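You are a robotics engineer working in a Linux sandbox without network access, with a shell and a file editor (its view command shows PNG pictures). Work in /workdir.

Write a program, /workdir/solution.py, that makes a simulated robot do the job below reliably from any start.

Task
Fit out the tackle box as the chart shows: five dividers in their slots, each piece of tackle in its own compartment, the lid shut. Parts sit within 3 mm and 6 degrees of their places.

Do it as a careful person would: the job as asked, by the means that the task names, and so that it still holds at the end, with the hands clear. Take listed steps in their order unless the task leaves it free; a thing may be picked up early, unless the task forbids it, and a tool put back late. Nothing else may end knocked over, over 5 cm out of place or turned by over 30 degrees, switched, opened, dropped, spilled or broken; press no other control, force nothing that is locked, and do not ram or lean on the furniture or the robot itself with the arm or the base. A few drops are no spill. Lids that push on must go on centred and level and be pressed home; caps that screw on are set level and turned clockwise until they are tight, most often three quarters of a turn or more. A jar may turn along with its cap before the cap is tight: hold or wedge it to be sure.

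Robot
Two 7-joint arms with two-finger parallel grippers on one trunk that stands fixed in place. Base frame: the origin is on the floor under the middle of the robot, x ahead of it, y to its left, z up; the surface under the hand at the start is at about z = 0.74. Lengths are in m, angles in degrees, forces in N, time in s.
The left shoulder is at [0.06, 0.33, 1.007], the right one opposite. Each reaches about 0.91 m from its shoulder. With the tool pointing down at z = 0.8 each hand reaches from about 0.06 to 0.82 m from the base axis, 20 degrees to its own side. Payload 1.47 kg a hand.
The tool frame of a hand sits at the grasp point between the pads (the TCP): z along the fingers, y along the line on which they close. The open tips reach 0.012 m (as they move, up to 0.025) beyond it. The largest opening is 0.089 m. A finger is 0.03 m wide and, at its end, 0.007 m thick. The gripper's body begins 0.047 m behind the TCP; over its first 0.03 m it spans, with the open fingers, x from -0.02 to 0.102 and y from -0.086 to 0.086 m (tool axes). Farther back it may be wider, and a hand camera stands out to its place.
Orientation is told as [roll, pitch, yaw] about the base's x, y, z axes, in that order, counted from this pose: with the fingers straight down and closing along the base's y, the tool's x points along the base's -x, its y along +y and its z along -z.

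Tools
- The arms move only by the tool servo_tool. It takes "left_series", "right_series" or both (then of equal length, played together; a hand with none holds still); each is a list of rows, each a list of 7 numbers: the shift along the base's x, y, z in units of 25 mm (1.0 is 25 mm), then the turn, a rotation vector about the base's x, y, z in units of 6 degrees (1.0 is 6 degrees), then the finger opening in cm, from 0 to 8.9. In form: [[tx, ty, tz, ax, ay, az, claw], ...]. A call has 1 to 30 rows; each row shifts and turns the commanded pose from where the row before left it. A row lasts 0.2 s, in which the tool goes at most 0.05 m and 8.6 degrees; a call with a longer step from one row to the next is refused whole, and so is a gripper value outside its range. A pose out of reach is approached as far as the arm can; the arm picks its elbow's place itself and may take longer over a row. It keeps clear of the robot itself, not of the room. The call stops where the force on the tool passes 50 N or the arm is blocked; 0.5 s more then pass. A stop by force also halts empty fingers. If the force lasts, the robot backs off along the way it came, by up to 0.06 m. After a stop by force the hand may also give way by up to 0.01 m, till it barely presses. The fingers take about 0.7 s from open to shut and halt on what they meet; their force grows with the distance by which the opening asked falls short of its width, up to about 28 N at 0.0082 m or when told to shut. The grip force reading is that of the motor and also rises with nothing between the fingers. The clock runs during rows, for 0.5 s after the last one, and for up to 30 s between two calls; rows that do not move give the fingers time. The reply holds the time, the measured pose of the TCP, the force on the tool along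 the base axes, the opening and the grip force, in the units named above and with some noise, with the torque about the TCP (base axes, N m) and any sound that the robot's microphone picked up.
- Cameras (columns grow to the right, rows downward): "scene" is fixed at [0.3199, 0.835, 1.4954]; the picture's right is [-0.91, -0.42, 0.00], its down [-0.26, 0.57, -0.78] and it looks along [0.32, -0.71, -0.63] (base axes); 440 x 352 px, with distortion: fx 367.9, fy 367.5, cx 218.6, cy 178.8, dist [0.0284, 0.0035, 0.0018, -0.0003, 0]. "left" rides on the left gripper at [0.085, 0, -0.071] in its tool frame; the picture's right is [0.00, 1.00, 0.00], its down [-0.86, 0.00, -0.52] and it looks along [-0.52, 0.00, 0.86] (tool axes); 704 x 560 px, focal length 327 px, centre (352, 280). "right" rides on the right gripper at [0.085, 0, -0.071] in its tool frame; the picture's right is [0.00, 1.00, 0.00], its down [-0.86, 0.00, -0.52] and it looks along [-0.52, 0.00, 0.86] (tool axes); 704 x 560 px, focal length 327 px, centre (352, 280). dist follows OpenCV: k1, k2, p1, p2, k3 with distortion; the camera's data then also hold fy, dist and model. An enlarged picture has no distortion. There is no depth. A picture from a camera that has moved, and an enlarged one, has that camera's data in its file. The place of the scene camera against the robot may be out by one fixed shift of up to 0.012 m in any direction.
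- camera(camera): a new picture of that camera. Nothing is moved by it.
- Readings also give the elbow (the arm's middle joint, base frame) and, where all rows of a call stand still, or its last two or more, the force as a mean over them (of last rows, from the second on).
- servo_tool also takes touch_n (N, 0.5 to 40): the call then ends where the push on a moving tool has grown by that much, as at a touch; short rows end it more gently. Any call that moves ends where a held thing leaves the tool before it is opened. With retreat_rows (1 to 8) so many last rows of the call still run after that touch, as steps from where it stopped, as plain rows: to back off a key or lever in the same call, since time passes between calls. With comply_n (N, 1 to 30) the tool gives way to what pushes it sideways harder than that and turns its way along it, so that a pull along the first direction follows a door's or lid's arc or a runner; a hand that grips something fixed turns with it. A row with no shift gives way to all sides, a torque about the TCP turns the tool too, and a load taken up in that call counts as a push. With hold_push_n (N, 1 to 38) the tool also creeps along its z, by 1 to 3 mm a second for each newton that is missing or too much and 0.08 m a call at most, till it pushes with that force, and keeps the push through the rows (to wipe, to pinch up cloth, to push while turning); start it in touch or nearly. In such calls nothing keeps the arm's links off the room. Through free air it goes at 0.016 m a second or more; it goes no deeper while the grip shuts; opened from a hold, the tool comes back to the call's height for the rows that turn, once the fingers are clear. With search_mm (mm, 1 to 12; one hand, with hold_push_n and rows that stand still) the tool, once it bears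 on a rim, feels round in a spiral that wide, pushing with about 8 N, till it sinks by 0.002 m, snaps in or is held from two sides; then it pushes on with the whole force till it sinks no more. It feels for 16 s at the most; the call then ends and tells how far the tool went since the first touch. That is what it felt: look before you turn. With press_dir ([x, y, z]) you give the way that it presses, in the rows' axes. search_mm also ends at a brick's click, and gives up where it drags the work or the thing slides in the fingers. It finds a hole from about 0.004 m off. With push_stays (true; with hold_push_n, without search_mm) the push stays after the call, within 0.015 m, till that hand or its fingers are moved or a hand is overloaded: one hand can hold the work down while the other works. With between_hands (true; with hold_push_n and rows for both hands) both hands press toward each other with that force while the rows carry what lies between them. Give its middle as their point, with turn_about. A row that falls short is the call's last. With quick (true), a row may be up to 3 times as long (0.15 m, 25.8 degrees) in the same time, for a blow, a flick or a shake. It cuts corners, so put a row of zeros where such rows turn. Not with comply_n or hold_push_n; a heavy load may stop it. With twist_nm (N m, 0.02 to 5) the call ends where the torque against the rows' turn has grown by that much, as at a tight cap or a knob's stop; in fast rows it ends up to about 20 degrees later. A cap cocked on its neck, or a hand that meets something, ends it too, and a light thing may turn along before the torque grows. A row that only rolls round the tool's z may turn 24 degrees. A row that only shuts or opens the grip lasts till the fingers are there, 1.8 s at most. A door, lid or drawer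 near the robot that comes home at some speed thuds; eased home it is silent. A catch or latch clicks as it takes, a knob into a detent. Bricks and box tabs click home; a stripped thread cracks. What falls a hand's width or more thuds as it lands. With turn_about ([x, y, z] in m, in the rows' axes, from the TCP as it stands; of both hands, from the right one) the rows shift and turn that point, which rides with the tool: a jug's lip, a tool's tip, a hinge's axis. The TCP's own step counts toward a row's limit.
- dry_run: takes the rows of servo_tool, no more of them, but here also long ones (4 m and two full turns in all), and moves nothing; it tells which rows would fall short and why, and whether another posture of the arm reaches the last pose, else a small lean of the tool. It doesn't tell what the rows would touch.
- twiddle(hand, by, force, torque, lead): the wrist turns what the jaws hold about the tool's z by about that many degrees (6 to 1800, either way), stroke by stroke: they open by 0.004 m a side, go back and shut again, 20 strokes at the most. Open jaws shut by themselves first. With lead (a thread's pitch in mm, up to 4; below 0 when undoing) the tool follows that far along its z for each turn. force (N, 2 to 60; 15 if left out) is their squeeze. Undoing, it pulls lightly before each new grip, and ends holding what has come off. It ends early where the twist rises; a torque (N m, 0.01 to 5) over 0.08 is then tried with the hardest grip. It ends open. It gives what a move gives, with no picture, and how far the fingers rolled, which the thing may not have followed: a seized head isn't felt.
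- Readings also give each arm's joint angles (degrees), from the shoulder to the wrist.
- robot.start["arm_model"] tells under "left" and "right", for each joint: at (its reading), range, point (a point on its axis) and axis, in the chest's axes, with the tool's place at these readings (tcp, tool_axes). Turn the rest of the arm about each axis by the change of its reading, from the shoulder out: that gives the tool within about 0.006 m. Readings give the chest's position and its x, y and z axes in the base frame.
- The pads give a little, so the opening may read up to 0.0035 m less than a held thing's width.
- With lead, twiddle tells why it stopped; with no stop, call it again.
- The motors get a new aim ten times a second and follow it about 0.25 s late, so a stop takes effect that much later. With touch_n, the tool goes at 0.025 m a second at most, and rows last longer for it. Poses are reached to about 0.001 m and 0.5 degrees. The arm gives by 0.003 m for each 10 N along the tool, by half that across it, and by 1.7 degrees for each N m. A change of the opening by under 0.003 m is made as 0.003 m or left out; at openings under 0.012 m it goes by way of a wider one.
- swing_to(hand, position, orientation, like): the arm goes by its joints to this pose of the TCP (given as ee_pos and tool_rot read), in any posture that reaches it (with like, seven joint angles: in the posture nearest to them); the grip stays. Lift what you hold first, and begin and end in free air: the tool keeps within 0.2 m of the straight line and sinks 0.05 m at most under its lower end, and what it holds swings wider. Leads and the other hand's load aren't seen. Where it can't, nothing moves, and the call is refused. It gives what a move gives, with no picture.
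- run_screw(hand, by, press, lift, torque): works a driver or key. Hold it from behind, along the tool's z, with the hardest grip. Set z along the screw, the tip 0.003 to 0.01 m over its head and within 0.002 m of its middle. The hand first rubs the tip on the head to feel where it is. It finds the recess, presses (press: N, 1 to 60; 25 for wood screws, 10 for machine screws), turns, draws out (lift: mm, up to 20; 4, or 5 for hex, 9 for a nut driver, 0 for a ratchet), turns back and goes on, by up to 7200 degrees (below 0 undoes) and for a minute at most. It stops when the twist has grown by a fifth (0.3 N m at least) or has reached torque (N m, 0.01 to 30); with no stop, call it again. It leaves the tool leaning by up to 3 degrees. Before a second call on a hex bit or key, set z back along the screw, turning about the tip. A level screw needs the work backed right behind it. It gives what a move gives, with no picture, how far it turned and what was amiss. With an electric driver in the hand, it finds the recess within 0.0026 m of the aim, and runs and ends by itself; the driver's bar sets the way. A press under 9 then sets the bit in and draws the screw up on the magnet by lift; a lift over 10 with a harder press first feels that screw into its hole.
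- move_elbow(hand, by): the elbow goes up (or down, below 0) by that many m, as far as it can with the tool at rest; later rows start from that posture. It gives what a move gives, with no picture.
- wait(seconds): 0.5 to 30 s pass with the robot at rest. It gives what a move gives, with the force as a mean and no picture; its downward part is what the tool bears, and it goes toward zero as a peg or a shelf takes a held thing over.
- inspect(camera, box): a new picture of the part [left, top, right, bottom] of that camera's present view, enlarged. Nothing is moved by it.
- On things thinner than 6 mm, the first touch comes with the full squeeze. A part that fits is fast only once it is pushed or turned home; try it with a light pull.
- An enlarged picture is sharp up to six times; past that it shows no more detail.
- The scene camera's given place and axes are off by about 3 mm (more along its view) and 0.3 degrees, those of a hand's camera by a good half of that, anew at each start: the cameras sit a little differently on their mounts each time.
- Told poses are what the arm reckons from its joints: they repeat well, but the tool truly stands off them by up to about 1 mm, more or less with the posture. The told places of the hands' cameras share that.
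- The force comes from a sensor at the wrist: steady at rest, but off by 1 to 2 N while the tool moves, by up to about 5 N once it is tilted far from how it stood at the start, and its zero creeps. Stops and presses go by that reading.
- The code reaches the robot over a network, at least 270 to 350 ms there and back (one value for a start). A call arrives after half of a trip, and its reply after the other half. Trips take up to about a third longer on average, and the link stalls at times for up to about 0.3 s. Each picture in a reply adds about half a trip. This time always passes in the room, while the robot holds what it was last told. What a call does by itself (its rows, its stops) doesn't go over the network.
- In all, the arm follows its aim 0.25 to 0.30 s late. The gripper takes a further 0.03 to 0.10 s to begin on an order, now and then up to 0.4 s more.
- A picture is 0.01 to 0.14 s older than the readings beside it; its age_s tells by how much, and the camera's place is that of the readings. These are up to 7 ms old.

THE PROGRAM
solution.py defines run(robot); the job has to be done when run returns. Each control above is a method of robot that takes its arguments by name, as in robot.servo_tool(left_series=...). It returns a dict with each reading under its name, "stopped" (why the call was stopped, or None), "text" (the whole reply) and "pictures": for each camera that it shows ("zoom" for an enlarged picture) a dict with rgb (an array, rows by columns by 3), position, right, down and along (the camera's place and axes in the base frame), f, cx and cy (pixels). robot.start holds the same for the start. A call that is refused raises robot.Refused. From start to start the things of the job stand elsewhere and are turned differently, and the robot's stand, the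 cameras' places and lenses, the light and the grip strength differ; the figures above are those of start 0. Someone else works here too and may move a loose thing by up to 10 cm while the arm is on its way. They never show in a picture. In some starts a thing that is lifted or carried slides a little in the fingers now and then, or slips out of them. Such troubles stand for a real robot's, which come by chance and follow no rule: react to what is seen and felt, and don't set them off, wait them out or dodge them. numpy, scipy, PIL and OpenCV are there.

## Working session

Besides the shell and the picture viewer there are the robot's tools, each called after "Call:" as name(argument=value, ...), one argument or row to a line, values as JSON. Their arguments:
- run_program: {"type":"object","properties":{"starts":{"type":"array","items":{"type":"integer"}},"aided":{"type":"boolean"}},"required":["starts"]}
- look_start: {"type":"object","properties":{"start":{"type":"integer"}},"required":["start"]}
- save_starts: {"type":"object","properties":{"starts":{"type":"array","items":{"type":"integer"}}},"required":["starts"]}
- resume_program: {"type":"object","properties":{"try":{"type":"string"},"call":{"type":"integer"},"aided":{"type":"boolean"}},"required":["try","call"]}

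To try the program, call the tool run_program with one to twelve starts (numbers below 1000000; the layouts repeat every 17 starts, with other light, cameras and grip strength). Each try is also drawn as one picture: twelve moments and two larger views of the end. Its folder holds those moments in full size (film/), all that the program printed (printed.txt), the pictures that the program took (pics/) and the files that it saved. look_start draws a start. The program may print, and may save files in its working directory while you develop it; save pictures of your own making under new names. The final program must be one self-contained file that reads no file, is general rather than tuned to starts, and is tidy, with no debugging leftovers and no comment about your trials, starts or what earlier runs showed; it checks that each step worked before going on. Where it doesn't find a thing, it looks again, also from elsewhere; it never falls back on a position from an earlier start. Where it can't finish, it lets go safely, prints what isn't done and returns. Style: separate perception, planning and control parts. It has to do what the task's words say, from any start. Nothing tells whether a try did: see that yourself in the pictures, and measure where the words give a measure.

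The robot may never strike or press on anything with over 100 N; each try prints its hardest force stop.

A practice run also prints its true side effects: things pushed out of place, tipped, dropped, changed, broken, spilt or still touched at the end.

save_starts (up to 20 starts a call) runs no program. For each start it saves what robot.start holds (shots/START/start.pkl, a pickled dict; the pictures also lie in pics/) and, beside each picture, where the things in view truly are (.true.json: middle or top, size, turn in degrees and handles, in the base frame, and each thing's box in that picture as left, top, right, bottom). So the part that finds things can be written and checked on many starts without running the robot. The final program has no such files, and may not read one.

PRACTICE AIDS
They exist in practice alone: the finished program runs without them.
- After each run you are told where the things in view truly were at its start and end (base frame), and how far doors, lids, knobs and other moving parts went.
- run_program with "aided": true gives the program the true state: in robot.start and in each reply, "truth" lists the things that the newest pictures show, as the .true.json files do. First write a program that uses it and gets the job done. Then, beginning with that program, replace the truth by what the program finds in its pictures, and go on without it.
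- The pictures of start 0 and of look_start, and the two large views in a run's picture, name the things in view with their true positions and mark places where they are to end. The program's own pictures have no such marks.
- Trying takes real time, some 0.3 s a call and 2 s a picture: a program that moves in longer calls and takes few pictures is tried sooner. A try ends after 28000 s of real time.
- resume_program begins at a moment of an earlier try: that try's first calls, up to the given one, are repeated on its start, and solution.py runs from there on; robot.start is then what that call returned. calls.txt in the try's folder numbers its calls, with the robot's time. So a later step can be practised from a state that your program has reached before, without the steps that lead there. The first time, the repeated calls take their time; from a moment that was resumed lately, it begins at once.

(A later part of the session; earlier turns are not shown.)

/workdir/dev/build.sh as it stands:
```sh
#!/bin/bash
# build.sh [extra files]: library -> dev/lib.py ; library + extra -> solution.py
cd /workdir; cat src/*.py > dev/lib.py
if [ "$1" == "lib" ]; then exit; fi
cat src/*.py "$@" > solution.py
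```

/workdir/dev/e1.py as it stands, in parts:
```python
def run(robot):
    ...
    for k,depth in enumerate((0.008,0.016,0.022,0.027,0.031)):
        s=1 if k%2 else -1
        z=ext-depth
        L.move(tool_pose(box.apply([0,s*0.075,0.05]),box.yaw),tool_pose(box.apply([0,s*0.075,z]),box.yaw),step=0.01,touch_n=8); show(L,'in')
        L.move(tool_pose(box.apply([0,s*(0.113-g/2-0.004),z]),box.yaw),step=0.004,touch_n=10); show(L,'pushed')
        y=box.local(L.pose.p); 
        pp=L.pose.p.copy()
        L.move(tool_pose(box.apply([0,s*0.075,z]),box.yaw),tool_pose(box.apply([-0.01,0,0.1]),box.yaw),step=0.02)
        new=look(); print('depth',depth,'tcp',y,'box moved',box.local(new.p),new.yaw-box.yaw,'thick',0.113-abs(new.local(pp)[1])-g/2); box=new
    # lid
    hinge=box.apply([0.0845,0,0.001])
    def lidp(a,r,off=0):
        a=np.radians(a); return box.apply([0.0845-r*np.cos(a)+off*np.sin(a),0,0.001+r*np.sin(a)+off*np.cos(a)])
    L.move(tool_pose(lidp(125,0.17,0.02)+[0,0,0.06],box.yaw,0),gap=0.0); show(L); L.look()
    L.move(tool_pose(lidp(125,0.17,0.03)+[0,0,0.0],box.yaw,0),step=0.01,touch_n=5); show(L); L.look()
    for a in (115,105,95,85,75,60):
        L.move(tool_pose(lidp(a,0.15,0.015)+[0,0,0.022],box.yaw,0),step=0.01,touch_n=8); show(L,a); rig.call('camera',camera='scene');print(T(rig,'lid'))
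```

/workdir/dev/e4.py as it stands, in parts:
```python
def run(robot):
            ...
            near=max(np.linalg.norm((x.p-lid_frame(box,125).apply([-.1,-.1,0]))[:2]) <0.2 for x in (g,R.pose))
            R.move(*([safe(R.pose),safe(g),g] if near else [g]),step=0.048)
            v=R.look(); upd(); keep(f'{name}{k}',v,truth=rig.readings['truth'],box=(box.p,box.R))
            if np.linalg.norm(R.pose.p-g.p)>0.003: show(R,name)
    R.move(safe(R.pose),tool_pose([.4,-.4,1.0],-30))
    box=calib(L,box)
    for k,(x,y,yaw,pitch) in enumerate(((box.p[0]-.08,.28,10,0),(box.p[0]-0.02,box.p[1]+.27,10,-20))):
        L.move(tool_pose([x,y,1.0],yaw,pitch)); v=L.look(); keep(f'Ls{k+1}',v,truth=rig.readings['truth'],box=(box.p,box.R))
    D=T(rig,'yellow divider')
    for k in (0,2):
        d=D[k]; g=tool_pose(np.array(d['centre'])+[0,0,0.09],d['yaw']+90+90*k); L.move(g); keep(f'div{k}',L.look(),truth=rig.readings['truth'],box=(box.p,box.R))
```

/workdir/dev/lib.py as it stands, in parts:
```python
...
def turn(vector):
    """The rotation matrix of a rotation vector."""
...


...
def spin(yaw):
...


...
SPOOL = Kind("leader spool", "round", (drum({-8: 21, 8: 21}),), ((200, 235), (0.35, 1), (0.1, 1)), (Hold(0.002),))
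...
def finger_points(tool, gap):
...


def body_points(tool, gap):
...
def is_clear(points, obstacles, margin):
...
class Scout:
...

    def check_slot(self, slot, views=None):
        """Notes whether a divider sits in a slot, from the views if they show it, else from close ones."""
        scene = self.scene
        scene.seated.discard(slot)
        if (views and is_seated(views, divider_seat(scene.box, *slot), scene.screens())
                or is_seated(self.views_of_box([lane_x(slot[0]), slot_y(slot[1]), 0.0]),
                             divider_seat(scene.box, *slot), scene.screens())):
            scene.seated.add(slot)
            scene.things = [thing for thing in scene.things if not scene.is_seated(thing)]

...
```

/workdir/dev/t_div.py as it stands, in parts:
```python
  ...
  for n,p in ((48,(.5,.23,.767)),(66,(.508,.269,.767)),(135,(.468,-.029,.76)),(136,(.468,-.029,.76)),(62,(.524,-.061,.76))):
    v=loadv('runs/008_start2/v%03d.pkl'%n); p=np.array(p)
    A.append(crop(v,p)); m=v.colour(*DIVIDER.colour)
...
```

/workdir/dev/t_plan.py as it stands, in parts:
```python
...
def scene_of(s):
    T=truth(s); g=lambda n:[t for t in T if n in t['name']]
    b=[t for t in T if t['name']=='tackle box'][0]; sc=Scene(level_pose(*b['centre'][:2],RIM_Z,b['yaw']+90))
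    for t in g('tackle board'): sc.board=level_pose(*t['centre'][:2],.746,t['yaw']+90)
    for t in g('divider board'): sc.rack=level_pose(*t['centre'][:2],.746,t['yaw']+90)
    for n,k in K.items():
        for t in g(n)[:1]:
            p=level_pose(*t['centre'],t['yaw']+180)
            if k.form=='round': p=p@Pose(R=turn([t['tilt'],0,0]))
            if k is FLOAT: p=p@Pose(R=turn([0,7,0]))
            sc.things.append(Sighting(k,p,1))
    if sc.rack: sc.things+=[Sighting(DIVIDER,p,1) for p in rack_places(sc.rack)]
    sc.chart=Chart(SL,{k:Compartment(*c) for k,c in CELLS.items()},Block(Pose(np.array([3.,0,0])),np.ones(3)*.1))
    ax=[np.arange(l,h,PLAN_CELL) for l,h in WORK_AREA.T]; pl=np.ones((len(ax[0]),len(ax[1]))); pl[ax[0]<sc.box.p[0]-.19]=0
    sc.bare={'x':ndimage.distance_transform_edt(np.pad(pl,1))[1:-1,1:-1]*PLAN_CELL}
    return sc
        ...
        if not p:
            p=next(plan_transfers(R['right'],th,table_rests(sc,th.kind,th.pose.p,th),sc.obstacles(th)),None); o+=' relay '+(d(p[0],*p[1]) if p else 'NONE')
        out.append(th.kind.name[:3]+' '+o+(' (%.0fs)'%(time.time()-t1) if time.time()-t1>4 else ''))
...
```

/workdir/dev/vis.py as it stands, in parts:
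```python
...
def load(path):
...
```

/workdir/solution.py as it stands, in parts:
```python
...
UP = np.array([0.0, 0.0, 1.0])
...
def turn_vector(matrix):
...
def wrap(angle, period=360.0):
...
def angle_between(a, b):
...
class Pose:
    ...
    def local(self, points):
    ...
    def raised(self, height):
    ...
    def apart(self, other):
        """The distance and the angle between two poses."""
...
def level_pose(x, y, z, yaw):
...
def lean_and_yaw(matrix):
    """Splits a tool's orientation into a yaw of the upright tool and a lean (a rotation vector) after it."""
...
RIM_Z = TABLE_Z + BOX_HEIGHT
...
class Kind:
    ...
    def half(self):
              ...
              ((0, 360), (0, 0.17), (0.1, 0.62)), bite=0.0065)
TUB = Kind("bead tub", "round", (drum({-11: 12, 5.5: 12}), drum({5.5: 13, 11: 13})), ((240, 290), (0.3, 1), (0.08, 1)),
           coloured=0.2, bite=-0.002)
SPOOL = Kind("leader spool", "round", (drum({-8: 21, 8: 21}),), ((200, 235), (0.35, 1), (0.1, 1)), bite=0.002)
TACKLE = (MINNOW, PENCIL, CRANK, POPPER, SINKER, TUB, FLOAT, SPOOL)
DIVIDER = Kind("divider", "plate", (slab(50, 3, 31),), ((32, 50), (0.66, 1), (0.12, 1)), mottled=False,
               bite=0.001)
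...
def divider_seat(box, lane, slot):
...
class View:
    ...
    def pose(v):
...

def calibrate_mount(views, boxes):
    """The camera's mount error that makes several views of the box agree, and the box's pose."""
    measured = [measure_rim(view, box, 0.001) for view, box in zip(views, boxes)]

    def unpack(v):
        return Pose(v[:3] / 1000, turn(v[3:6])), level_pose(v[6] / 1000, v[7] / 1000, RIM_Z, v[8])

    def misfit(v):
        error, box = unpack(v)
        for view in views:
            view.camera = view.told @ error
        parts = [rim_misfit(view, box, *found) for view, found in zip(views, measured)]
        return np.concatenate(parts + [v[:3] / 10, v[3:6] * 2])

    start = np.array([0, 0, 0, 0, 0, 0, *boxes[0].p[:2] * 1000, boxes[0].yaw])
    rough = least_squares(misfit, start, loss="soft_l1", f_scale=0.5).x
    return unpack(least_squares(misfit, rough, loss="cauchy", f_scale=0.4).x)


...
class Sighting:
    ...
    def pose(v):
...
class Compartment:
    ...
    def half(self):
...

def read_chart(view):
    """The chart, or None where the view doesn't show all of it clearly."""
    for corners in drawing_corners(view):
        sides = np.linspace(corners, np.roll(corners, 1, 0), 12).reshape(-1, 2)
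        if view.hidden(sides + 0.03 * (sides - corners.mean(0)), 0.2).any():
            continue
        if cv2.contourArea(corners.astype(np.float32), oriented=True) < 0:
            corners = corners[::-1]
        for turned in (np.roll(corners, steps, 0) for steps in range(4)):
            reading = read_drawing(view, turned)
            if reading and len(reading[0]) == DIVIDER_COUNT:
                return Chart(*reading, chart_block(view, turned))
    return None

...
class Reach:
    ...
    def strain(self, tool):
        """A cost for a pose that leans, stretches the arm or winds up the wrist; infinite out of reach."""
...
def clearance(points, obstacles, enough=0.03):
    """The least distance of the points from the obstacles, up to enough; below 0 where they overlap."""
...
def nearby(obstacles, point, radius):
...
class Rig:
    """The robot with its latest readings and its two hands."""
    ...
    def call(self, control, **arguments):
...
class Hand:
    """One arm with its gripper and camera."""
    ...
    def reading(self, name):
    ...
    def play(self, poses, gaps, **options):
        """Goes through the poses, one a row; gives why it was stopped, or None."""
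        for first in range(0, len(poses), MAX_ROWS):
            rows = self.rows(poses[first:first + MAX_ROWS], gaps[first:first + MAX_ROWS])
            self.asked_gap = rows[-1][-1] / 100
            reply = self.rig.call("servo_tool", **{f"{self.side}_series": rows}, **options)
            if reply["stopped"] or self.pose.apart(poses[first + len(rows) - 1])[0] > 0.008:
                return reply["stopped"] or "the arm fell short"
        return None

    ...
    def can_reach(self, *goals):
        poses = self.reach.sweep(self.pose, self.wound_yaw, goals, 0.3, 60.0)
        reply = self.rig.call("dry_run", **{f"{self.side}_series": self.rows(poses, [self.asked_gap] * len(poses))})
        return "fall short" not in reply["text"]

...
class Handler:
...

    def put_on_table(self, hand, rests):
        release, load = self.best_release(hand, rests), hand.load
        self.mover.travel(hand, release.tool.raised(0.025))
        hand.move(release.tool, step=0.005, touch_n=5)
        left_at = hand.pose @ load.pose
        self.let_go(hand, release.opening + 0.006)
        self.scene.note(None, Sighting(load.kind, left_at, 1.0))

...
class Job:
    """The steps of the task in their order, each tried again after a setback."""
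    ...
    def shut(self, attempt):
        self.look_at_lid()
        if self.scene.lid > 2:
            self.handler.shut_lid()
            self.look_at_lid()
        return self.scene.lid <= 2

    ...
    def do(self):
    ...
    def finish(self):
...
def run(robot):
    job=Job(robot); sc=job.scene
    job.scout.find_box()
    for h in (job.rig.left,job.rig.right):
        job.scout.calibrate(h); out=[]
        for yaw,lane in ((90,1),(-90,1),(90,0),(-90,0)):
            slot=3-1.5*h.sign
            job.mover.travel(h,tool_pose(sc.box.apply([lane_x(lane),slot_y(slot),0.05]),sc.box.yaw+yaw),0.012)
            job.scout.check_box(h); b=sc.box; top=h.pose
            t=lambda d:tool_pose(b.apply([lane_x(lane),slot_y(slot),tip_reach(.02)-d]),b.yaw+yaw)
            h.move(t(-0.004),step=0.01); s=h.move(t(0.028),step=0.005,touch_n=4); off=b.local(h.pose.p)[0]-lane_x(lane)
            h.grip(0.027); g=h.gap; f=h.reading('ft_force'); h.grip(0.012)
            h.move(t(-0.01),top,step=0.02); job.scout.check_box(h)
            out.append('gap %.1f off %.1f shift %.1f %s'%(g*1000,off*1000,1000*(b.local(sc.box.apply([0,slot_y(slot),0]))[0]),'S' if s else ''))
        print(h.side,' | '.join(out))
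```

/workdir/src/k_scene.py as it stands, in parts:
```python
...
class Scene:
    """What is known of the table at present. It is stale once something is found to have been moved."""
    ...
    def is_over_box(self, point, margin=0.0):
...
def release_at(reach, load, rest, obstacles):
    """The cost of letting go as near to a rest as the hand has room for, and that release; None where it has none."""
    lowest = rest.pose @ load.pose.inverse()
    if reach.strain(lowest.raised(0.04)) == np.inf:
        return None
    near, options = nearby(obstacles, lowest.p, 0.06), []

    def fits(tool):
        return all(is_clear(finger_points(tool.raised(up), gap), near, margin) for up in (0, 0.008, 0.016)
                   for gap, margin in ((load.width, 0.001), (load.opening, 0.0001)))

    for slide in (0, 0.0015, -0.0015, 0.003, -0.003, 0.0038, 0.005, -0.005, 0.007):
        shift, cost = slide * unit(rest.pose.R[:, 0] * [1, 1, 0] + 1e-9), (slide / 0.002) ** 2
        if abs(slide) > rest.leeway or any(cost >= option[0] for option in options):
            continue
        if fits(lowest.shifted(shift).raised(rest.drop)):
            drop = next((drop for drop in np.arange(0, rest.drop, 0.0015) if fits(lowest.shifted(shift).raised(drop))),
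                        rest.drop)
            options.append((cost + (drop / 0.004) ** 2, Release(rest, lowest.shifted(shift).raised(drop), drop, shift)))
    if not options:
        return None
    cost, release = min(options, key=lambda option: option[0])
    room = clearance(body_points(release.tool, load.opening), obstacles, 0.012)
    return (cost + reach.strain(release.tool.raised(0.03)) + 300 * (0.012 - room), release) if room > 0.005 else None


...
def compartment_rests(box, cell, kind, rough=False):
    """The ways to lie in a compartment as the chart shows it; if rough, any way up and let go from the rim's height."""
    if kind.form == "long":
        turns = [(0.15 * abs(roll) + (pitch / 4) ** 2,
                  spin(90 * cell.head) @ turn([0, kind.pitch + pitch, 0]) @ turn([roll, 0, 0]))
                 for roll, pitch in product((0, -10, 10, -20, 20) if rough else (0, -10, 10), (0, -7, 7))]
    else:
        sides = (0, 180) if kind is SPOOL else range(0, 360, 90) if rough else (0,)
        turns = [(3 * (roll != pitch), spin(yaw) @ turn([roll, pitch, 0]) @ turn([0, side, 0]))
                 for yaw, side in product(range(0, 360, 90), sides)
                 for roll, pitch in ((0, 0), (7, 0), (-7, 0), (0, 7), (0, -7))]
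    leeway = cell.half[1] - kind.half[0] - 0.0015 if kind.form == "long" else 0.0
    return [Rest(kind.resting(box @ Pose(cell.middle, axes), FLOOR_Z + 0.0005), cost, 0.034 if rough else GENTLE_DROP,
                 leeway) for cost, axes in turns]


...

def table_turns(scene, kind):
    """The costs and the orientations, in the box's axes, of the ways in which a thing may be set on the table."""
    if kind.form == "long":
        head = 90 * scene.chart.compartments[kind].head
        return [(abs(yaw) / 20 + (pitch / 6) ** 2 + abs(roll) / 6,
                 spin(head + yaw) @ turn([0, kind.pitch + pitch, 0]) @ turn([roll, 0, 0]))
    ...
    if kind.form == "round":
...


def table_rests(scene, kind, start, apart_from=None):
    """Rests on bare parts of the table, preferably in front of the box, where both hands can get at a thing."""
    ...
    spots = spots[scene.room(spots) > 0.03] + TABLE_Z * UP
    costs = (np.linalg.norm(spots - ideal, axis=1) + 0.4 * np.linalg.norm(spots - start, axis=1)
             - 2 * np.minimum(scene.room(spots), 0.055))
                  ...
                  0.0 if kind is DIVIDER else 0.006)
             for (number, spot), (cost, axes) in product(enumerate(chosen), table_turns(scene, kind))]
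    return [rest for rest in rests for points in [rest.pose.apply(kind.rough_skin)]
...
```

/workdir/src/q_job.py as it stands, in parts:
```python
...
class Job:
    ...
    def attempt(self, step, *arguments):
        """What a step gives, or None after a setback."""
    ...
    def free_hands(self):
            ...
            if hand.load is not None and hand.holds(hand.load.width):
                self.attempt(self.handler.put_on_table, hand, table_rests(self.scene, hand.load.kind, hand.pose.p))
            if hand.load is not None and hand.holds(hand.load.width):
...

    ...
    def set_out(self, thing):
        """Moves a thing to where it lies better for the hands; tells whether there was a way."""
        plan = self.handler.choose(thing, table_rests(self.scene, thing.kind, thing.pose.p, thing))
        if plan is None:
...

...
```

```bash
cd /workdir && python - <<'EOF'
p='src/k_scene.py'; s=open(p).read()
s=s.replace('''    near, options = nearby(obstacles, lowest.p, 0.06), []

    def fits(tool):
        return all(is_clear(finger_points(tool.raised(up), gap), near, margin) for up in (0, 0.008, 0.016)
                   for gap, margin in ((load.width, 0.001), (load.opening, 0.0001)))
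''','''    near, options = nearby(obstacles, lowest.p, 0.06), []

    def fits(tool):
        return (all(is_clear(finger_points(tool.raised(up), gap), near, margin) for up in (0, 0.008, 0.016)
                    for gap, margin in ((load.width, 0.001), (load.opening, 0.0001)))
                and is_clear(body_points(tool, load.opening), obstacles, 0.004))
''')
s=s.replace('''    room = clearance(body_points(release.tool, load.opening), obstacles, 0.012)
    return (cost + reach.strain(release.tool.raised(0.03)) + 300 * (0.012 - room), release) if room > 0.005 else None
''','''    room = clearance(body_points(release.tool, load.opening), obstacles, 0.01)
    cost += reach.strain(release.tool.raised(0.03)) + 300 * (0.01 - room)
    return (cost, release) if cost < np.inf else None
''')
s=s.replace("product((0, -10, 10, -20, 20) if rough else (0, -10, 10), (0, -7, 7))","product((0, -7, 7, -18, 18) if rough else (0, -7, 7), (0, -7, 7))")
open(p,'w').write(s)
EOF
cat > dev/hooks.py <<'EOF'

# ---- dev hooks
import pickle as _pk, time as _tm, traceback as _tb
_S=dict(n=0,truth={},job=None,t0=_tm.time(),div=[],log=open('log.txt','w'),stops=0)
_KEY={'minnow':'minnow','pencil':'pencil','crank':'crank','popper':'popper','sinker':'sinker','bead tub':'tub','float':'float','leader spool':'spool','divider':'yellow divider'}
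def _log(*a):
    print('[%d %.0fs]'%(_S['n'],_S['job'].rig.readings['t'] if _S['job'] else 0),*a,file=_S['log'],flush=True)
_print=print
def print(*a,**k):
    if 'file' not in k: _print('[%d]'%_S['n'],*[str(x)[:150] for x in a]); _log('PRINT',*a)
    else: _print(*a,**k)
_call=Rig.call
def _c(self,control,**a):
    _S['n']+=1
    r=_call(self,control,**a)
    if r.get('truth') and control in('camera','inspect'):
        _S['last']=r['truth']
    extra=[l[:160] for l in r['text'].split('\n') if control=='servo_tool' and not l.startswith(('left_','right_','chest','t:')) and 'joints allow' not in l and l.strip()]
    if extra: _log('  reply',extra)
    if control=='dry_run' and 'fall short' in r['text']: _log('  dry',r['text'][:200].replace('\n',' '))
    return r
Rig.call=_c
_look=Hand.look
def _l(self,at=None,zoom=1.0):
    v=_look(self,at,zoom); sc=_S['job'].scene; v.n=_S['n']; v.truth=_S.get('last')
    if _S.get('keep',True):
        _pk.dump(dict(pic=dict(rgb=(v.rgb*self.white*255).round().astype(np.uint8),position=v.camera.p,right=v.camera.R[:,0],down=v.camera.R[:,1],along=v.camera.R[:,2],f=v.focal,cx=v.centre[0]+.5,cy=v.centre[1]+.5),white=self.white,hands=[(b.pose.p,b.pose.R,b.half) for b in v.hands],truth=v.truth,box=sc.box and (sc.box.p,sc.box.R),side=self.side,seated=set(sc.seated),things=[(t.kind.name,t.pose.p,t.pose.R,t.match) for t in sc.things],tool=(self.pose.p,self.pose.R),load=self.load and (self.load.kind.name,self.load.pose.p,self.load.pose.R,self.load.width),board=sc.board and (sc.board.p,sc.board.R),rack=sc.rack and (sc.rack.p,sc.rack.R)),open('v%03d.pkl'%v.n,'wb'))
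    return v
Hand.look=_l
def _tr(kind,p):
    c=[t for t in (_S.get('last') or []) if _KEY[kind.name] in t['name']]
    return min(c,key=lambda t:np.linalg.norm(np.array(t['centre'])-p)) if c else None
def _v(a): return ','.join('%.0f'%x for x in a)
def _err(kind,pose):
    t=_tr(kind,pose.p); tilt=angle_between(pose.R[:,2],UP)
    if not t: return 'at %s y%.0f t%.0f'%(_v(pose.p*1000),pose.yaw,tilt)
    return 'err %s yaw %.0f tilt %.0f/%s'%(_v((pose.p-t['centre'])*1000),wrap(pose.yaw-t['yaw']-(90 if kind is DIVIDER else 180),180 if kind is DIVIDER else 360) if kind.form!='round' else 0,tilt,t['tilt'])
def _wrap(cls,name,after=None,before=None):
    f=getattr(cls,name); static=isinstance(cls.__dict__[name],staticmethod)
    def g(*a,**k):
        if before: before(*a,**k)
        t=_tm.time(); r=f(*a,**k); _S['dt']=_tm.time()-t
        if after: after(r,*a,**k)
        return r
    setattr(cls,name,staticmethod(g) if static else g)
def _t(p): return '%s y%.0f l%.0f'%(_v(p.p*1000),lean_and_yaw(p.R)[1],angle_between(p.R[:,2],-UP))
def _inbox(s,t):
    if t.kind is DIVIDER or not s.scene.is_over_box(t.pose.p): return ''
    c=s.scene.chart.compartments[t.kind]; return 'OFF %s y%.0f'%(_v((s.scene.box.local(t.pose.p)-c.middle)[:2]*1000),wrap(t.pose.yaw-s.scene.box.yaw-90))
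_wrap(Scout,'inspect',lambda r,s,t:_log('inspect',t.kind.name,'m%.2f'%t.match,_err(t.kind,t.pose),_inbox(s,t),[v.n for v in t.views]))
_wrap(Scout,'confirm',lambda r,s,h,t:_log('confirm',r,'m%.2f %s'%(t.match,_err(t.kind,t.pose))))
_wrap(Scout,'in_hand',lambda r,s,h:_log('in_hand',r,_err(h.load.kind,h.pose@h.load.pose),'moved %.1fmm %.1fdeg'%(1000*_S['held'].apart(h.load.pose)[0],_S['held'].apart(h.load.pose)[1]),'gap',h.gap),lambda s,h:_S.update(held=h.load.pose))
_wrap(Scout,'survey',lambda r,s,h,k,w=False:_log('survey',h.side,w,' '.join('%s %.2f'%(t.kind.name[:3],t.match) for t in s.scene.things if t.kind in k),'board',s.scene.board and _v(s.scene.board.p*1000),'rack',s.scene.rack and _v(s.scene.rack.p*1000)))
_wrap(Scout,'calibrate',lambda r,s,h:_log('cal',h.side,h.mount_error.p.round(4),turn_vector(h.mount_error.R).round(2),s.scene.box.p.round(4),round(s.scene.box.yaw,1)))
_wrap(Scout,'read_chart',lambda r,s:_log('chart',s.scene.chart.slots,[(c.lane,c.left,c.head) for c in s.scene.chart.compartments.values()]))
_wrap(Scout,'check_slot',lambda r,s,sl,v=None:_log('slot',sl,sl in s.scene.seated,_err(DIVIDER,divider_seat(s.scene.box,*sl))))
_wrap(Handler,'choose',lambda r,s,t,re,b=():_log('choose',t.kind.name,'%.0fs'%_S['dt'],r and '%s %s open %.0f/%.1f -> %s drop %.0f shift %.0f'%(r[0].side,_t(r[1].tool),1000*r[1].opening,1000*r[1].load.width,_t(r[2].tool),1000*r[2].drop,1000*np.linalg.norm(r[2].shift))))
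_wrap(Handler,'pick',lambda r,s,h,t,g:_log('picked gap',h.gap))
_wrap(Handler,'shove',lambda r,s,h,t:print('shove',t.kind.name,r))
_wrap(Handler,'put_on_table',lambda r,s,h,t:print('set down',s.scene.things[-1].kind.name,_v(s.scene.things[-1].pose.p*1000)))
_wrap(Handler,'let_go',None,lambda s,h,o,d:_log('let go',_t(h.pose),'drop %.0f'%(1000*d),'F',h.reading('ft_force')))
_wrap(Scout,'look_at_lid',lambda r,s:_log('lid',s.scene.lid,[t.get('now') for t in _S.get('last') or [] if 'lid' in t['name']]))
_mb=Scene.move_box
def _m(self,box):
    if self.box is not None and self.box.apart(box)[0]>0.006: print('box moved',_v((box.p-self.box.p)*1000))
    _mb(self,box)
Scene.move_box=_m
_att=Job.attempt
def _a(self,step,*a):
    def g(*a):
        try: return step(*a)
        except (ValueError,cv2.error): _print(_tb.format_exc()[-700:]); raise
    return _att(self,g,*a)
Job.attempt=_a
def _verdict(job):
    T={}
    for cam in ('scene','left','right'):
        for t in job.rig.call('camera',camera=cam).get('truth') or []: T[t['name'],str(t['centre'])]=t
    T=list(T.values()); b=[t for t in T if t['name']=='tackle box']
    if not b: return
    box=level_pose(*b[0]['centre'][:2],RIM_Z,b[0]['yaw']+90); out=[]
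    for k,c in job.scene.chart.compartments.items():
        for t in T:
            if _KEY[k.name] in t['name']:
                d=(box.local(t['centre'])-c.middle)*1000; out.append('%s %.0f,%.0f,%.0f%s t%d'%(k.name[:3],d[0],d[1],d[2]+33-1000*k.half[2],' y%d'%wrap(t['yaw']+180-box.yaw-90) if k.form=='long' else '',t['tilt']))
    _print('END',' | '.join(out),'lid',[t['now'] for t in T if 'lid' in t['name']])
def _main(job): job.do()
def run(robot):
    job=_S['job']=Job(robot)
    try:
        _main(job)
    except Exception: _print(_tb.format_exc()[-900:])
    finally:
        if job.scene.chart: _verdict(job)
        job.finish()
        _print('calls',_S['n'],'t',job.rig.readings['t'],'real %.0f'%(_tm.time()-_S['t0']))
EOF
dev/build.sh dev/hooks.py; python -m pyflakes solution.py 2>&1 | head; timeout 550 python dev/t_plan.py 2 4 5 6 7 8 9 10 11 12 13 14 15 16
```

```text
python3.13: No module named pyflakes
2 6s div 0,0,0,0,0 | min c3 -169/0>95/7 w13 d2 s0 | pen c6 -90/0>-85/7 w16 d2 s3 | cra c3 -90/0>-85/0 w20 d0 s3 | pop c0 -86/0>-85/0 w14 d0 s0 | sin c0 90/0>95/0 w18 d0 s0 | bea c8 90/0>95/0 w26 d10 s0 | flo c0 -154/0>95/0 w18 d0 s0 | lea c0 90/0>4/0 w42 d0 s0
4 6s div  | min 3 | pen 6 | cra 3 | pop 0 | sin 0 | bea NONE relay c14 90/0>6/4 w26 d0 s0 | flo 0 | lea 0
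5 6s div  | min 3 | pen 6 | cra 3 | pop 2 | sin 0 | bea 8 | flo 0 | lea 0
6 7s div 0,0,0,1,3 | min 3 | pen 6 | cra 3 | pop 13 | sin 0 | bea NONE relay c17 -80/8>-12/3 w26 d0 s0 | flo 0 | lea 0
7 10s div 0,0,0,0,0 | min 6 (4s) | pen 6 | cra 3 | pop 9 | sin 0 | bea 8 | flo 0 | lea 1
8 7s div 0,0,0,1,1 | min 3 | pen 6 | cra 3 | pop 2 | sin 0 | bea 8 | flo 7 | lea 1
9 6s div 0,0,1,12,12 | min 3 | pen 6 | cra 3 | pop 0 | sin 0 | bea 8 | flo 0 | lea 0
10 7s div  | min 3 | pen 6 | cra 3 | pop 0 | sin 0 | bea 8 | flo 0 | lea 6
11 9s div  | min 4 | pen 6 | cra 4 | pop NONE relay NONE | sin 0 | bea 8 | flo 0 | lea 6
12 5s div 0,0,0,0,0 | min 7 | pen 6 | cra 3 | pop 0 | sin 0 | bea NONE relay c32 -90/0>-3/0 w24 d0 s0 | flo 0 | lea 0
13 8s div  | min 6 | pen 6 | cra 11 | pop 0 | sin 0 | bea 14 | flo 7 | lea 7
14 6s div  | min 3 | pen 6 | cra 3 | pop 0 | sin 0 | bea 8 | flo 0 | lea 0
15 12s div  | min 3 | pen 6 | cra 3 | pop NONE relay NONE | sin 0 | bea 8 | flo NONE relay c23 -27/21>-109/10 w18 d0 s0 | lea 0
16 6s div 0,0,0,1,0 | min 3 | pen 6 | cra 3 | pop 1 | sin 0 | bea 8 | flo 0 | lea 0
```

```bash
cd /workdir && python - <<'EOF'
p='src/k_scene.py'; s=open(p).read()
a=s.index('def table_turns'); b=s.index('def table_rests')
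s=s[:a]+'''def table_turns(scene, kind, start):
    """The costs and the orientations, in the box's axes, of the ways in which a thing may be set on the table.

    One move turns a thing over by a quarter at most. Ways that leave it no more upright than before cost much.
    """
    if kind.form == "long":
        head = 90 * scene.chart.compartments[kind].head
        return [(abs(yaw) / 20 + (pitch / 6) ** 2 + abs(roll) / 6,
                 spin(head + yaw) @ turn([0, kind.pitch + pitch, 0]) @ turn([roll, 0, 0]))
                for yaw, pitch, roll in product((0, -45, 45, -90, 90, 180), (0, -12, 12), (0, -12, 12))]
    tilts = [turn([side, 0, 0] if kind.form == "plate" else [0, side, 0]) for side in range(0, 360, 90)]
    upright = abs if kind in (SPOOL, DIVIDER) else float
    return [(36 * (upright(tilt[2, 2]) < min(upright(start.R[2, 2]) + 0.5, 0.9)) + abs(wrap(yaw, 180)) / 90,
             spin(yaw) @ tilt) for tilt, yaw in product(tilts, range(0, 360, 30))]


'''+s[b:]
s=s.replace("0.4 * np.linalg.norm(spots - start, axis=1)","0.4 * np.linalg.norm(spots - start.p, axis=1)")
s=s.replace("table_turns(scene, kind))]","table_turns(scene, kind, start))]")
open(p,'w').write(s)
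p='src/q_job.py'; s=open(p).read()
s=s.replace("table_rests(self.scene, thing.kind, thing.pose.p, thing)","table_rests(self.scene, thing.kind, thing.pose, thing)")
s=s.replace("                self.attempt(self.handler.put_on_table, hand, table_rests(self.scene, hand.load.kind, hand.pose.p))",
"                rests = table_rests(self.scene, hand.load.kind, hand.pose @ hand.load.pose)\n                self.attempt(self.handler.put_on_table, hand, rests)")
open(p,'w').write(s)
EOF
sed -i 's/table_rests(sc,th.kind,th.pose.p,th)/table_rests(sc,th.kind,th.pose,th)/' dev/t_plan.py
dev/build.sh dev/hooks.py; timeout 550 python dev/t_plan.py 4 6 12
```

```text
4 7s div  | min 3 | pen 6 | cra 3 | pop 0 | sin 0 | bea NONE relay c36 90/0>6/4 w26 d0 s0 | flo 0 | lea 0
6 9s div 0,0,0,1,3 | min 3 | pen 6 | cra 3 | pop 13 | sin 0 | bea NONE relay c39 -80/8>-12/3 w26 d0 s0 | flo 0 | lea 0
12 14s div 0,0,0,0,0 | min 7 | pen 6 | cra 3 | pop 0 | sin 0 | bea NONE relay c36 -90/0>-3/0 w24 d0 s0 (9s) | flo 0 | lea 0
```

Call:
run_program(
  starts=[2],
  aided=true,
)

```text
start 2: the program ran to its end; ended at 7019 s after 2930 calls; force stops 0; side effects: kit sinker on the floor; picture: runs/013_start2/film.png
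truly, at the start (base frame, m): tackle box middle [0.518, 0.013, 0.758], turned -85.0 degrees; yellow divider middle [0.523, 0.347, 0.767], turned -101.0 degrees; yellow divider middle [0.515, 0.308, 0.767], turned -101.0 degrees; yellow divider middle [0.508, 0.269, 0.767], turned -101.0 degrees; yellow divider middle [0.5, 0.23, 0.767], turned -101.0 degrees; yellow divider middle [0.492, 0.19, 0.767], turned -101.0 degrees; green minnow lure middle [0.434, -0.44, 0.748], turned 11.0 degrees; pink pencil lure middle [0.49, -0.235, 0.76], turned -90.0 degrees; orange crank lure middle [0.48, -0.354, 0.76], turned -90.0 degrees; red popper lure middle [0.379, -0.087, 0.748], turned -86.0 degrees; bell sinker middle [0.533, -0.355, 0.763], turned -90.0 degrees; purple bead tub middle [0.43, -0.183, 0.763], turned -149.0 degrees; white float middle [0.671, -0.182, 0.748], turned 26.0 degrees; blue leader spool middle [0.598, -0.442, 0.748], turned -54.0 degrees; tackle box lid middle [0.652, 0.025, 0.847], turned to 125.0 degrees (shut 0.0, open 125.0); divider board middle [0.508, 0.269, 0.75], turned -101.0 degrees
truly, at the end (base frame, m): tackle box middle [0.513, 0.014, 0.758], turned -88.0 degrees; yellow divider middle [0.456, 0.087, 0.759], turned -87.0 degrees; yellow divider middle [0.511, 0.051, 0.759], turned -88.0 degrees; yellow divider middle [0.567, 0.016, 0.759], turned 92.0 degrees; yellow divider middle [0.461, -0.026, 0.759], turned -88.0 degrees; yellow divider middle [0.516, -0.061, 0.759], turned -88.0 degrees; green minnow lure middle [0.565, 0.074, 0.752], turned -88.0 degrees; pink pencil lure middle [0.571, -0.039, 0.752], turned -89.0 degrees; orange crank lure middle [0.51, 0.093, 0.752], turned -89.0 degrees; red popper lure middle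 [0.514, -0.004, 0.752], turned -86.0 degrees; bell sinker middle [0.267, 0.008, 0.011], turned -142.0 degrees; purple bead tub middle [0.452, 0.108, 0.755], turned 64.0 degrees; white float middle [0.458, 0.035, 0.752], turned -89.0 degrees; blue leader spool middle [0.462, -0.064, 0.752], turned -97.0 degrees; tackle board middle [0.515, -0.285, 0.75], turned -90.0 degrees; divider board middle [0.508, 0.267, 0.75], turned -101.0 degrees
truly, parts that move: tackle box lid turns from 0 (shut) to 125 (open) degrees: 125 at the start, 125 to 125 on the way, 125 at the end
s found.
[973] Setback: the sinker isn't where it was.
[1045] Setback: the sinker isn't where it was.
[1104] Setback: the sinker wasn't found.
[1152] Setback: the sinker wasn't found.
[1188] Setback: the sinker isn't where it was.
[1290] Setback: the sinker isn't where it was.
[1362] Setback: the sinker isn't where it was.
[1421] Setback: the sinker wasn't found.
[1482] Setback: the sinker isn't where it was.
[1541] Setback: the sinker wasn't found.
[1574] shove sinker False
[1574] shove sinker False
[1574] Setback: no way to take the sinker was found.
[1602] Setback: the sinker has moved.
[1623] shove sinker False
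[1623] shove sinker False
[1623] Setback: no way to take the sinker was found.
[1645] Setback: the sinker isn't where it was.
[1704] Setback: the sinker wasn't found.
[1752] Setback: the sinker wasn't found.
[1800] Setback: the sinker wasn't found.
[1848] Setback: the sinker wasn't found.
[1896] Setback: the sinker wasn't found.
[1944] Setback: the sinker wasn't found.
[1992] Setback: the sinker wasn't found.
[2022] shove sinker False
[2022] shove sinker False
[2022] Setback: no way to take the sinker was found.
[2044] Setback: the sinker isn't where it was.
[2103] Setback: the sinker wasn't found.
[2169] Setback: the sinker isn't where it was.
[2228] Setback: the sinker wasn't found.
[2276] Setback: the sinker wasn't found.
[2324] Setback: the sinker wasn't found.
[2364] shove sinker False
[2364] shove sinker False
[2364] Setback: no way to take the sinker was found.
[2376] Setback: the sinker isn't where it was.
[2429] Setback: the fingers missed the sinker.
[2452] shove sinker False
[2452] shove sinker False
[2452] Setback: no way to take the sinker was found.
[2475] Setback: the sinker isn't where it was.
[2535] Setback: the sinker wasn't found.
[2597] Setback: the sinker has moved.
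[2620] shove sinker False
[2620] shove sinker False
[2620] Setback: no way to take the sinker was found.
[2643] Setback: the sinker isn't where it was.
[2676] Setback: the sinker isn't where it was.
[2725] Setback: the sinker wasn't found.
[2786] Setback: the sinker isn't where it was.
[2857] Setback: the sinker isn't where it was.
[2898] shove sinker False
[2898] shove sinker False
[2898] Setback: no way to take the sinker was found.
END min 0,1,1 y0 t0 | pen 2,2,1 y-1 t0 | cra -0,3,1 y-1 t0 | pop 0,1,1 y2 t0 | sin -246,98,-744 t0 | bea -4,1,1 t0 | flo -0,4,0 y-1 t19 | lea 0,-0,1 t0 lid [125.0]
[2930] Not done: the sinker; the lid.
calls 2930 t 7019.3 real 5066
```

```bash
cd /workdir; ls runs/013_start2 | head -8; awk -F'[][ ]' '$2<720' runs/013_start2/log.txt | cut -c1-190 | head -150
```

```text
calls.txt
film
film.png
log.txt
pics
printed.txt
solution.py
v003.pkl
[9 13s] cal left [ 0.0006 -0.0025 -0.0004] [-0.03  0.06 -0.16] [0.5173 0.0126 0.776 ] 4.7
[15 23s] chart [(0, 1), (0, 4), (1, 2), (1, 5), (2, 3)] [(2, 0, 1), (2, 3, 1), (1, 0, 1), (1, 2, 1), (1, 5, 1), (0, 0, 1), (0, 1, 1), (0, 4, 1)]
[25 39s] survey left False div 0.81 div 0.80 div 0.79 div 0.80 div 0.80 board None rack 507,269,746
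[32 63s] cal right [-0.0002 -0.0008  0.0013] [-0.15 -0.26  0.51] [0.5184 0.0138 0.776 ] 4.5
[42 78s] survey right False min 0.84 pen 0.90 cra 0.86 pop 0.85 sin 0.80 bea 0.88 flo 0.76 lea 0.89 board 516,-284,746 rack 507,269,746
[46 101s] choose divider 5s left 492,190,791 y169 l0 open 21/3.0 -> 524,-61,782 y-175 l0 drop 0 shift 0
[48 106s] confirm True m0.76 err -0,-0,1 yaw 0 tilt 0/0
[53 116s] picked gap 0.0029
[59 120s] in_hand True err -1,-1,-0 yaw 0 tilt 0/0 moved 3.6mm 0.5deg gap 0.0029
[60 128s]   reply ["stopped in row 26 (left hand): the force on the tool changed by as much as was asked; the commanded pose now lies on the row's line, as far along as the tool go"]
[60 128s] let go 524,-62,787 y-176 l1 drop 1 F [0.0, 0.1, 0.4]
[73 152s] slot (1, 5) False err 0,0,-0 yaw -1 tilt 0/0
[80 164s] inspect divider m0.68 err 3,2,-0 yaw -3 tilt 0/0  [76, 80]
[84 174s] choose divider 3s right 527,-60,782 y-178 l0 open 21/3.0 -> 524,-62,782 y-176 l0 drop 0 shift 0
[86 178s] confirm True m0.70 err 4,1,-0 yaw -2 tilt 0/0
[91 187s] picked gap 0.0029
[95 188s] in_hand True err 0,0,1 yaw 0 tilt 1/0 moved 4.5mm 0.9deg gap 0.0029
[96 196s]   reply ["stopped in row 26 (right hand): the force on the tool changed by as much as was asked; the commanded pose now lies on the row's line, as far along as the tool g"]
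[101 199s] in_hand True err 0,-0,0 yaw 0 tilt 2/2 moved 4.3mm 2.4deg gap 0.0029
[102 207s] let go 529,-60,786 y-176 l3 drop 1 F [-0.8, -0.8, 2.8]
[113 219s] slot (1, 5) True err -1,0,-0 yaw -1 tilt 0/0
[116 222s] choose divider 1s left 499,229,791 y169 l0 open 21/3.0 -> 466,-25,782 y-177 l0 drop 0 shift 0
[118 227s] confirm True m0.76 err -1,-1,1 yaw -0 tilt 0/0
[123 237s] picked gap 0.0029
[127 239s] in_hand True err -0,-0,0 yaw -1 tilt 0/0 moved 1.1mm 0.7deg gap 0.0029
[128 247s] let go 465,-27,783 y-176 l0 drop 2 F [-0.9, 0.7, 2.7]
[133 252s] slot (0, 4) True err -1,-1,-0 yaw -0 tilt 0/0
[134 252s] choose divider 0s left 507,268,791 y169 l0 open 21/3.0 -> 570,17,782 y4 l0 drop 0 shift 0
[136 257s] confirm True m0.74 err -1,-1,1 yaw -0 tilt 0/0
[141 266s] picked gap 0.0029
[147 276s] in_hand True err -1,-0,1 yaw 0 tilt 1/0 moved 0.6mm 1.3deg gap 0.0029
[148 284s] let go 570,16,784 y2 l1 drop 2 F [-0.6, 0.2, 2.2]
[159 296s] slot (2, 3) False err -1,-2,-0 yaw 0 tilt 0/0
[165 304s] inspect divider m0.85 err 2,-1,-0 yaw -1 tilt 0/0  [162, 165]
[166 304s] choose divider 0s left 573,16,782 y2 l0 open 21/3.0 -> 569,16,782 y3 l0 drop 0 shift 0
[169 314s] confirm True m0.81 err 2,-1,-0 yaw -2 tilt 0/0
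[174 324s] picked gap 0.0029
[178 325s] in_hand True err -1,-0,1 yaw 1 tilt 0/0 moved 3.9mm 0.7deg gap 0.0029
[179 333s]   reply ["stopped in row 27 (left hand): the force on the tool changed by as much as was asked; the commanded pose now lies on the row's line, as far along as the tool go"]
[179 333s] let go 572,16,782 y2 l0 drop 1 F [0.1, 0.0, 0.6]
[190 344s] slot (2, 3) False err -1,-2,-0 yaw 0 tilt 0/0
[196 352s] inspect divider m0.89 err -1,0,-1 yaw -1 tilt 0/0  [193, 196]
[197 352s] choose divider 0s left 569,16,782 y1 l0 open 21/3.0 -> 569,15,782 y2 l0 drop 0 shift 0
[199 358s] confirm True m0.80 err -3,-0,-0 yaw -1 tilt 0/0
[204 368s] picked gap 0.0029
[208 369s] in_hand True err -0,-1,0 yaw -0 tilt 1/0 moved 2.2mm 1.1deg gap 0.0029
[209 377s] let go 568,15,782 y1 l1 drop 1 F [-0.6, 0.3, 2.0]
[221 395s] slot (2, 3) True err -2,-0,-0 yaw 1 tilt 0/0
[222 395s] choose divider 0s left 514,308,791 y169 l0 open 21/3.0 -> 514,51,782 y-178 l0 drop 0 shift 0
[224 400s] confirm True m0.71 err -0,-1,1 yaw -1 tilt 0/0
[229 409s] picked gap 0.0029
[235 414s] in_hand True err -1,-0,-0 yaw -1 tilt 0/0 moved 0.7mm 0.6deg gap 0.0029
[236 422s]   reply ["stopped in row 27 (left hand): the force on the tool changed by as much as was asked; the commanded pose now lies on the row's line, as far along as the tool go"]
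[236 422s] let go 514,50,783 y-177 l0 drop 1 F [0.1, 0.0, 0.6]
[241 427s] slot (1, 2) True err -1,-1,-0 yaw -1 tilt 0/0
[242 427s] choose divider 0s left 522,347,791 y169 l0 open 21/3.0 -> 458,86,782 y-178 l0 drop 0 shift 0
[244 431s] confirm True m0.64 err -2,-1,1 yaw 1 tilt 0/0
[249 441s] picked gap 0.0029
[253 443s] in_hand True err -2,-0,-1 yaw -1 tilt 0/0 moved 0.6mm 0.7deg gap 0.0029
[254 451s] let go 457,86,784 y-177 l0 drop 1 F [-0.2, 0.0, 0.7]
[265 462s] slot (0, 1) True err -1,-1,-0 yaw -1 tilt 0/0
[271 470s] inspect minnow m0.85 err 1,2,0 yaw -0 tilt 0/0  [268, 271]
[274 476s] choose minnow 4s right 469,-431,767 y-169 l0 open 25/12.6 -> 564,36,772 y92 l7 drop 2 shift 0
[276 478s] confirm True m0.86 err 1,2,0 yaw -0 tilt 0/0
[281 488s] picked gap 0.012
[287 494s] in_hand True err 1,-0,-1 yaw -1 tilt 7/7 moved 0.0mm 0.0deg gap 0.012
[288 499s] let go 566,37,771 y92 l7 drop 1 F [0.0, -0.5, 0.9]
[291 502s]   dry right hand would fall short: row 5 (row 5: joint 1 at its end (1 is at the shoulder); short by 0.008 m and 42.0 degrees; another posture of the arm reaches the last pose)
[295 504s]   dry right hand would fall short: row 4, 5 (row 4: joint 1 at its end (1 is at the shoulder); short by 0.002 m and 12.0 degrees; another posture of the arm reaches the last pose)
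[296 504s]   dry right hand would fall short: row 3 (row 3: joint 1 at its end (1 is at the shoulder); short by 0.005 m and 27.0 degrees; another posture of the arm reaches the last pose)
[299 510s] inspect minnow m0.64 err 4,3,-1 yaw 2 tilt 0/0 OFF 4,3 y3 [294, 299]
[299 510s] choose minnow 6s None
[305 525s] inspect pencil m0.87 err 1,0,0 yaw -0 tilt 0/0  [302, 305]
[306 525s] choose pencil 7s right 490,-277,779 y-90 l0 open 34/15.5 -> 569,-80,772 y-88 l7 drop 2 shift 3
[308 538s] confirm True m0.89 err 1,0,0 yaw -0 tilt 0/0
[313 548s] picked gap 0.0156
[319 552s] in_hand True err 0,1,-1 yaw -1 tilt 7/7 moved 0.0mm 0.0deg gap 0.0156
[320 557s] let go 570,-80,773 y-87 l7 drop 2 F [-0.4, 0.1, 0.1]
[328 568s] inspect pencil m0.80 err 2,-7,9 yaw -4 tilt 8/0 OFF 3,-6 y-5 [325, 328]
[328 568s] choose pencil 7s None
[334 583s] inspect crank m0.86 err -1,-0,0 yaw 2 tilt 0/0  [331, 334]
[335 583s] choose crank 2s right 480,-378,779 y-88 l0 open 38/19.9 -> 511,70,771 y-88 l0 drop 0 shift 3
[337 588s] confirm True m0.87 err -0,-0,0 yaw 1 tilt 0/0
[342 598s] picked gap 0.0199
[348 605s] in_hand True err 1,-1,-0 yaw 1 tilt 0/1 moved 0.0mm 0.0deg gap 0.0199
[349 610s] let go 510,68,771 y-88 l0 drop 0 F [-0.4, 0.0, -0.1]
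[359 631s] inspect crank m0.77 err -3,-3,9 yaw -7 tilt 9/0 OFF -3,2 y-7 [355, 359]
[359 631s] choose crank 7s None
[366 651s] inspect popper m0.89 err 1,-0,0 yaw 0 tilt 0/0  [362, 366]
[370 664s] choose popper 3s right 382,-121,767 y-86 l0 open 32/14.3 -> 516,-40,771 y-88 l0 drop 0 shift 0
[372 666s] confirm True m0.89 err 1,-0,0 yaw 0 tilt 0/0
[377 676s] picked gap 0.0132
[383 680s] in_hand True err 1,0,-1 yaw -2 tilt 0/0 moved 0.0mm 0.0deg gap 0.0132
[384 685s] let go 516,-39,772 y-88 l0 drop 1 F [-0.4, -0.2, 0.0]
[392 696s] inspect popper m0.72 err 1,-3,-1 yaw -1 tilt 0/0 OFF 1,-3 y1 [389, 392]
[399 713s] inspect sinker m0.74 err 2,3,1 yaw 0 tilt 0/0  [396, 399]
[400 713s] choose sinker 1s right 535,-352,788 y-75 l0 open 36/17.8 -> 517,-81,779 y92 l0 drop 0 shift 0
[402 720s] confirm True m0.70 err 2,2,1 yaw 0 tilt 0/0
[407 729s] picked gap 0.0221
[409 735s] PRINT Setback: the sinker can't be put down as it sits in the fingers.
[410 741s]   reply ['stopped in row 21 (right hand): the held thing left the tool; the commanded pose is now the measured one']
[410 741s] PRINT Setback: the sinker slipped out.
[422 760s] PRINT Setback: the sinker isn't where it was.
[432 775s] survey right False  board 516,-284,746 rack 507,269,746
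[446 805s] survey right True sin 0.55 board 515,-285,746 rack 507,269,746
[459 845s] PRINT Setback: the sinker isn't where it was.
[469 860s] survey right False bea 0.87 flo 0.76 lea 0.89 board 517,-284,746 rack 507,269,746
[479 885s] survey right False  board 517,-284,746 rack 507,269,746
[494 922s] survey right True  board 515,-285,746 rack 507,269,746
[504 950s] survey left False  board 515,-285,746 rack 508,268,746
[518 982s] survey left True  board 515,-285,746 rack 508,267,746
[518 982s] PRINT Setback: the sinker wasn't found.
[528 1009s] survey right False  board 517,-284,746 rack 508,267,746
[542 1042s] survey right True  board 515,-285,746 rack 508,267,746
[552 1072s] survey left False  board 515,-285,746 rack 508,268,746
[566 1109s] survey left True  board 515,-285,746 rack 508,267,746
[566 1109s] PRINT Setback: the sinker wasn't found.
[572 1129s] inspect bead tub m0.92 err 1,0,0 yaw 0 tilt 0/0  [569, 572]
[576 1143s] choose bead tub 5s right 431,-183,794 y-120 l0 open 44/26.0 -> 454,106,796 y92 l0 drop 10 shift 0
[578 1145s] confirm True m0.94 err 1,0,0 yaw 0 tilt 0/0
[583 1155s] picked gap 0.0252
[589 1169s] in_hand True err 1,-0,0 yaw 0 tilt 0/0 moved 0.0mm 0.0deg gap 0.0252
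[590 1173s] let go 455,107,797 y92 l0 drop 11 F [-0.4, -0.1, 0.3]
[600 1193s] inspect bead tub m0.70 err -2,1,1 yaw 0 tilt 90/0 OFF -4,2 y-70 [597, 600]
[600 1193s] choose bead tub 2s None
[607 1212s] inspect float m0.82 err -1,-1,-0 yaw -0 tilt 7/19  [603, 607]
[610 1221s] choose float 4s right 671,-182,767 y-154 l0 open 36/17.6 -> 457,28,771 y93 l0 drop 0 shift 0
[612 1228s] confirm True m0.83 err -0,-0,-0 yaw -0 tilt 7/19
[617 1238s] picked gap 0.0175
[621 1243s] in_hand False err 0,-0,-0 yaw -0 tilt 7/21 moved 0.0mm 0.0deg gap 0.0175
[622 1248s] let go 459,28,770 y92 l1 drop 0 F [-0.4, 0.0, 1.4]
[630 1258s] inspect float m0.65 err 0,-17,3 yaw 179 tilt 11/19 OFF -1,-16 y-180 [627, 630]
[631 1258s] choose float 15s right 459,-4,778 y92 l0 open 17/12.5 -> 457,53,773 y-88 l11 drop 2 shift 0
[633 1274s] confirm True m0.68 err 1,-17,3 yaw 179 tilt 11/19
[639 1285s] PRINT Setback: the fingers missed the float.
[645 1292s] inspect float m0.63 err -0,-4,5 yaw -1 tilt 5/19 OFF -1,1 y-2 [642, 645]
[651 1302s] inspect leader spool m0.91 err 1,0,0 yaw 0 tilt 0/0  [648, 651]
[652 1302s] choose leader spool 1s right 599,-442,770 y45 l0 open 60/42.0 -> 462,-65,773 y2 l0 drop 0 shift 0
[655 1312s] confirm True m0.92 err 1,0,0 yaw 0 tilt 0/0
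[660 1322s] picked gap 0.0415
[665 1332s] in_hand True err 1,0,0 yaw 0 tilt 0/0 moved 0.0mm 0.0deg gap 0.0415
[666 1337s] let go 463,-64,774 y2 l0 drop 0 F [-0.8, -0.4, 2.0]
[675 1353s] inspect leader spool m0.85 err 1,1,4 yaw 0 tilt 13/0 OFF 0,1 y-90 [671, 675]
[675 1353s] choose leader spool 5s None
[686 1380s] survey right False  board 516,-284,746 rack 508,267,746
[700 1411s] survey right True sin 0.60 board 515,-284,746 rack 508,267,746
[713 1451s] PRINT Setback: the sinker isn't where it was.
```

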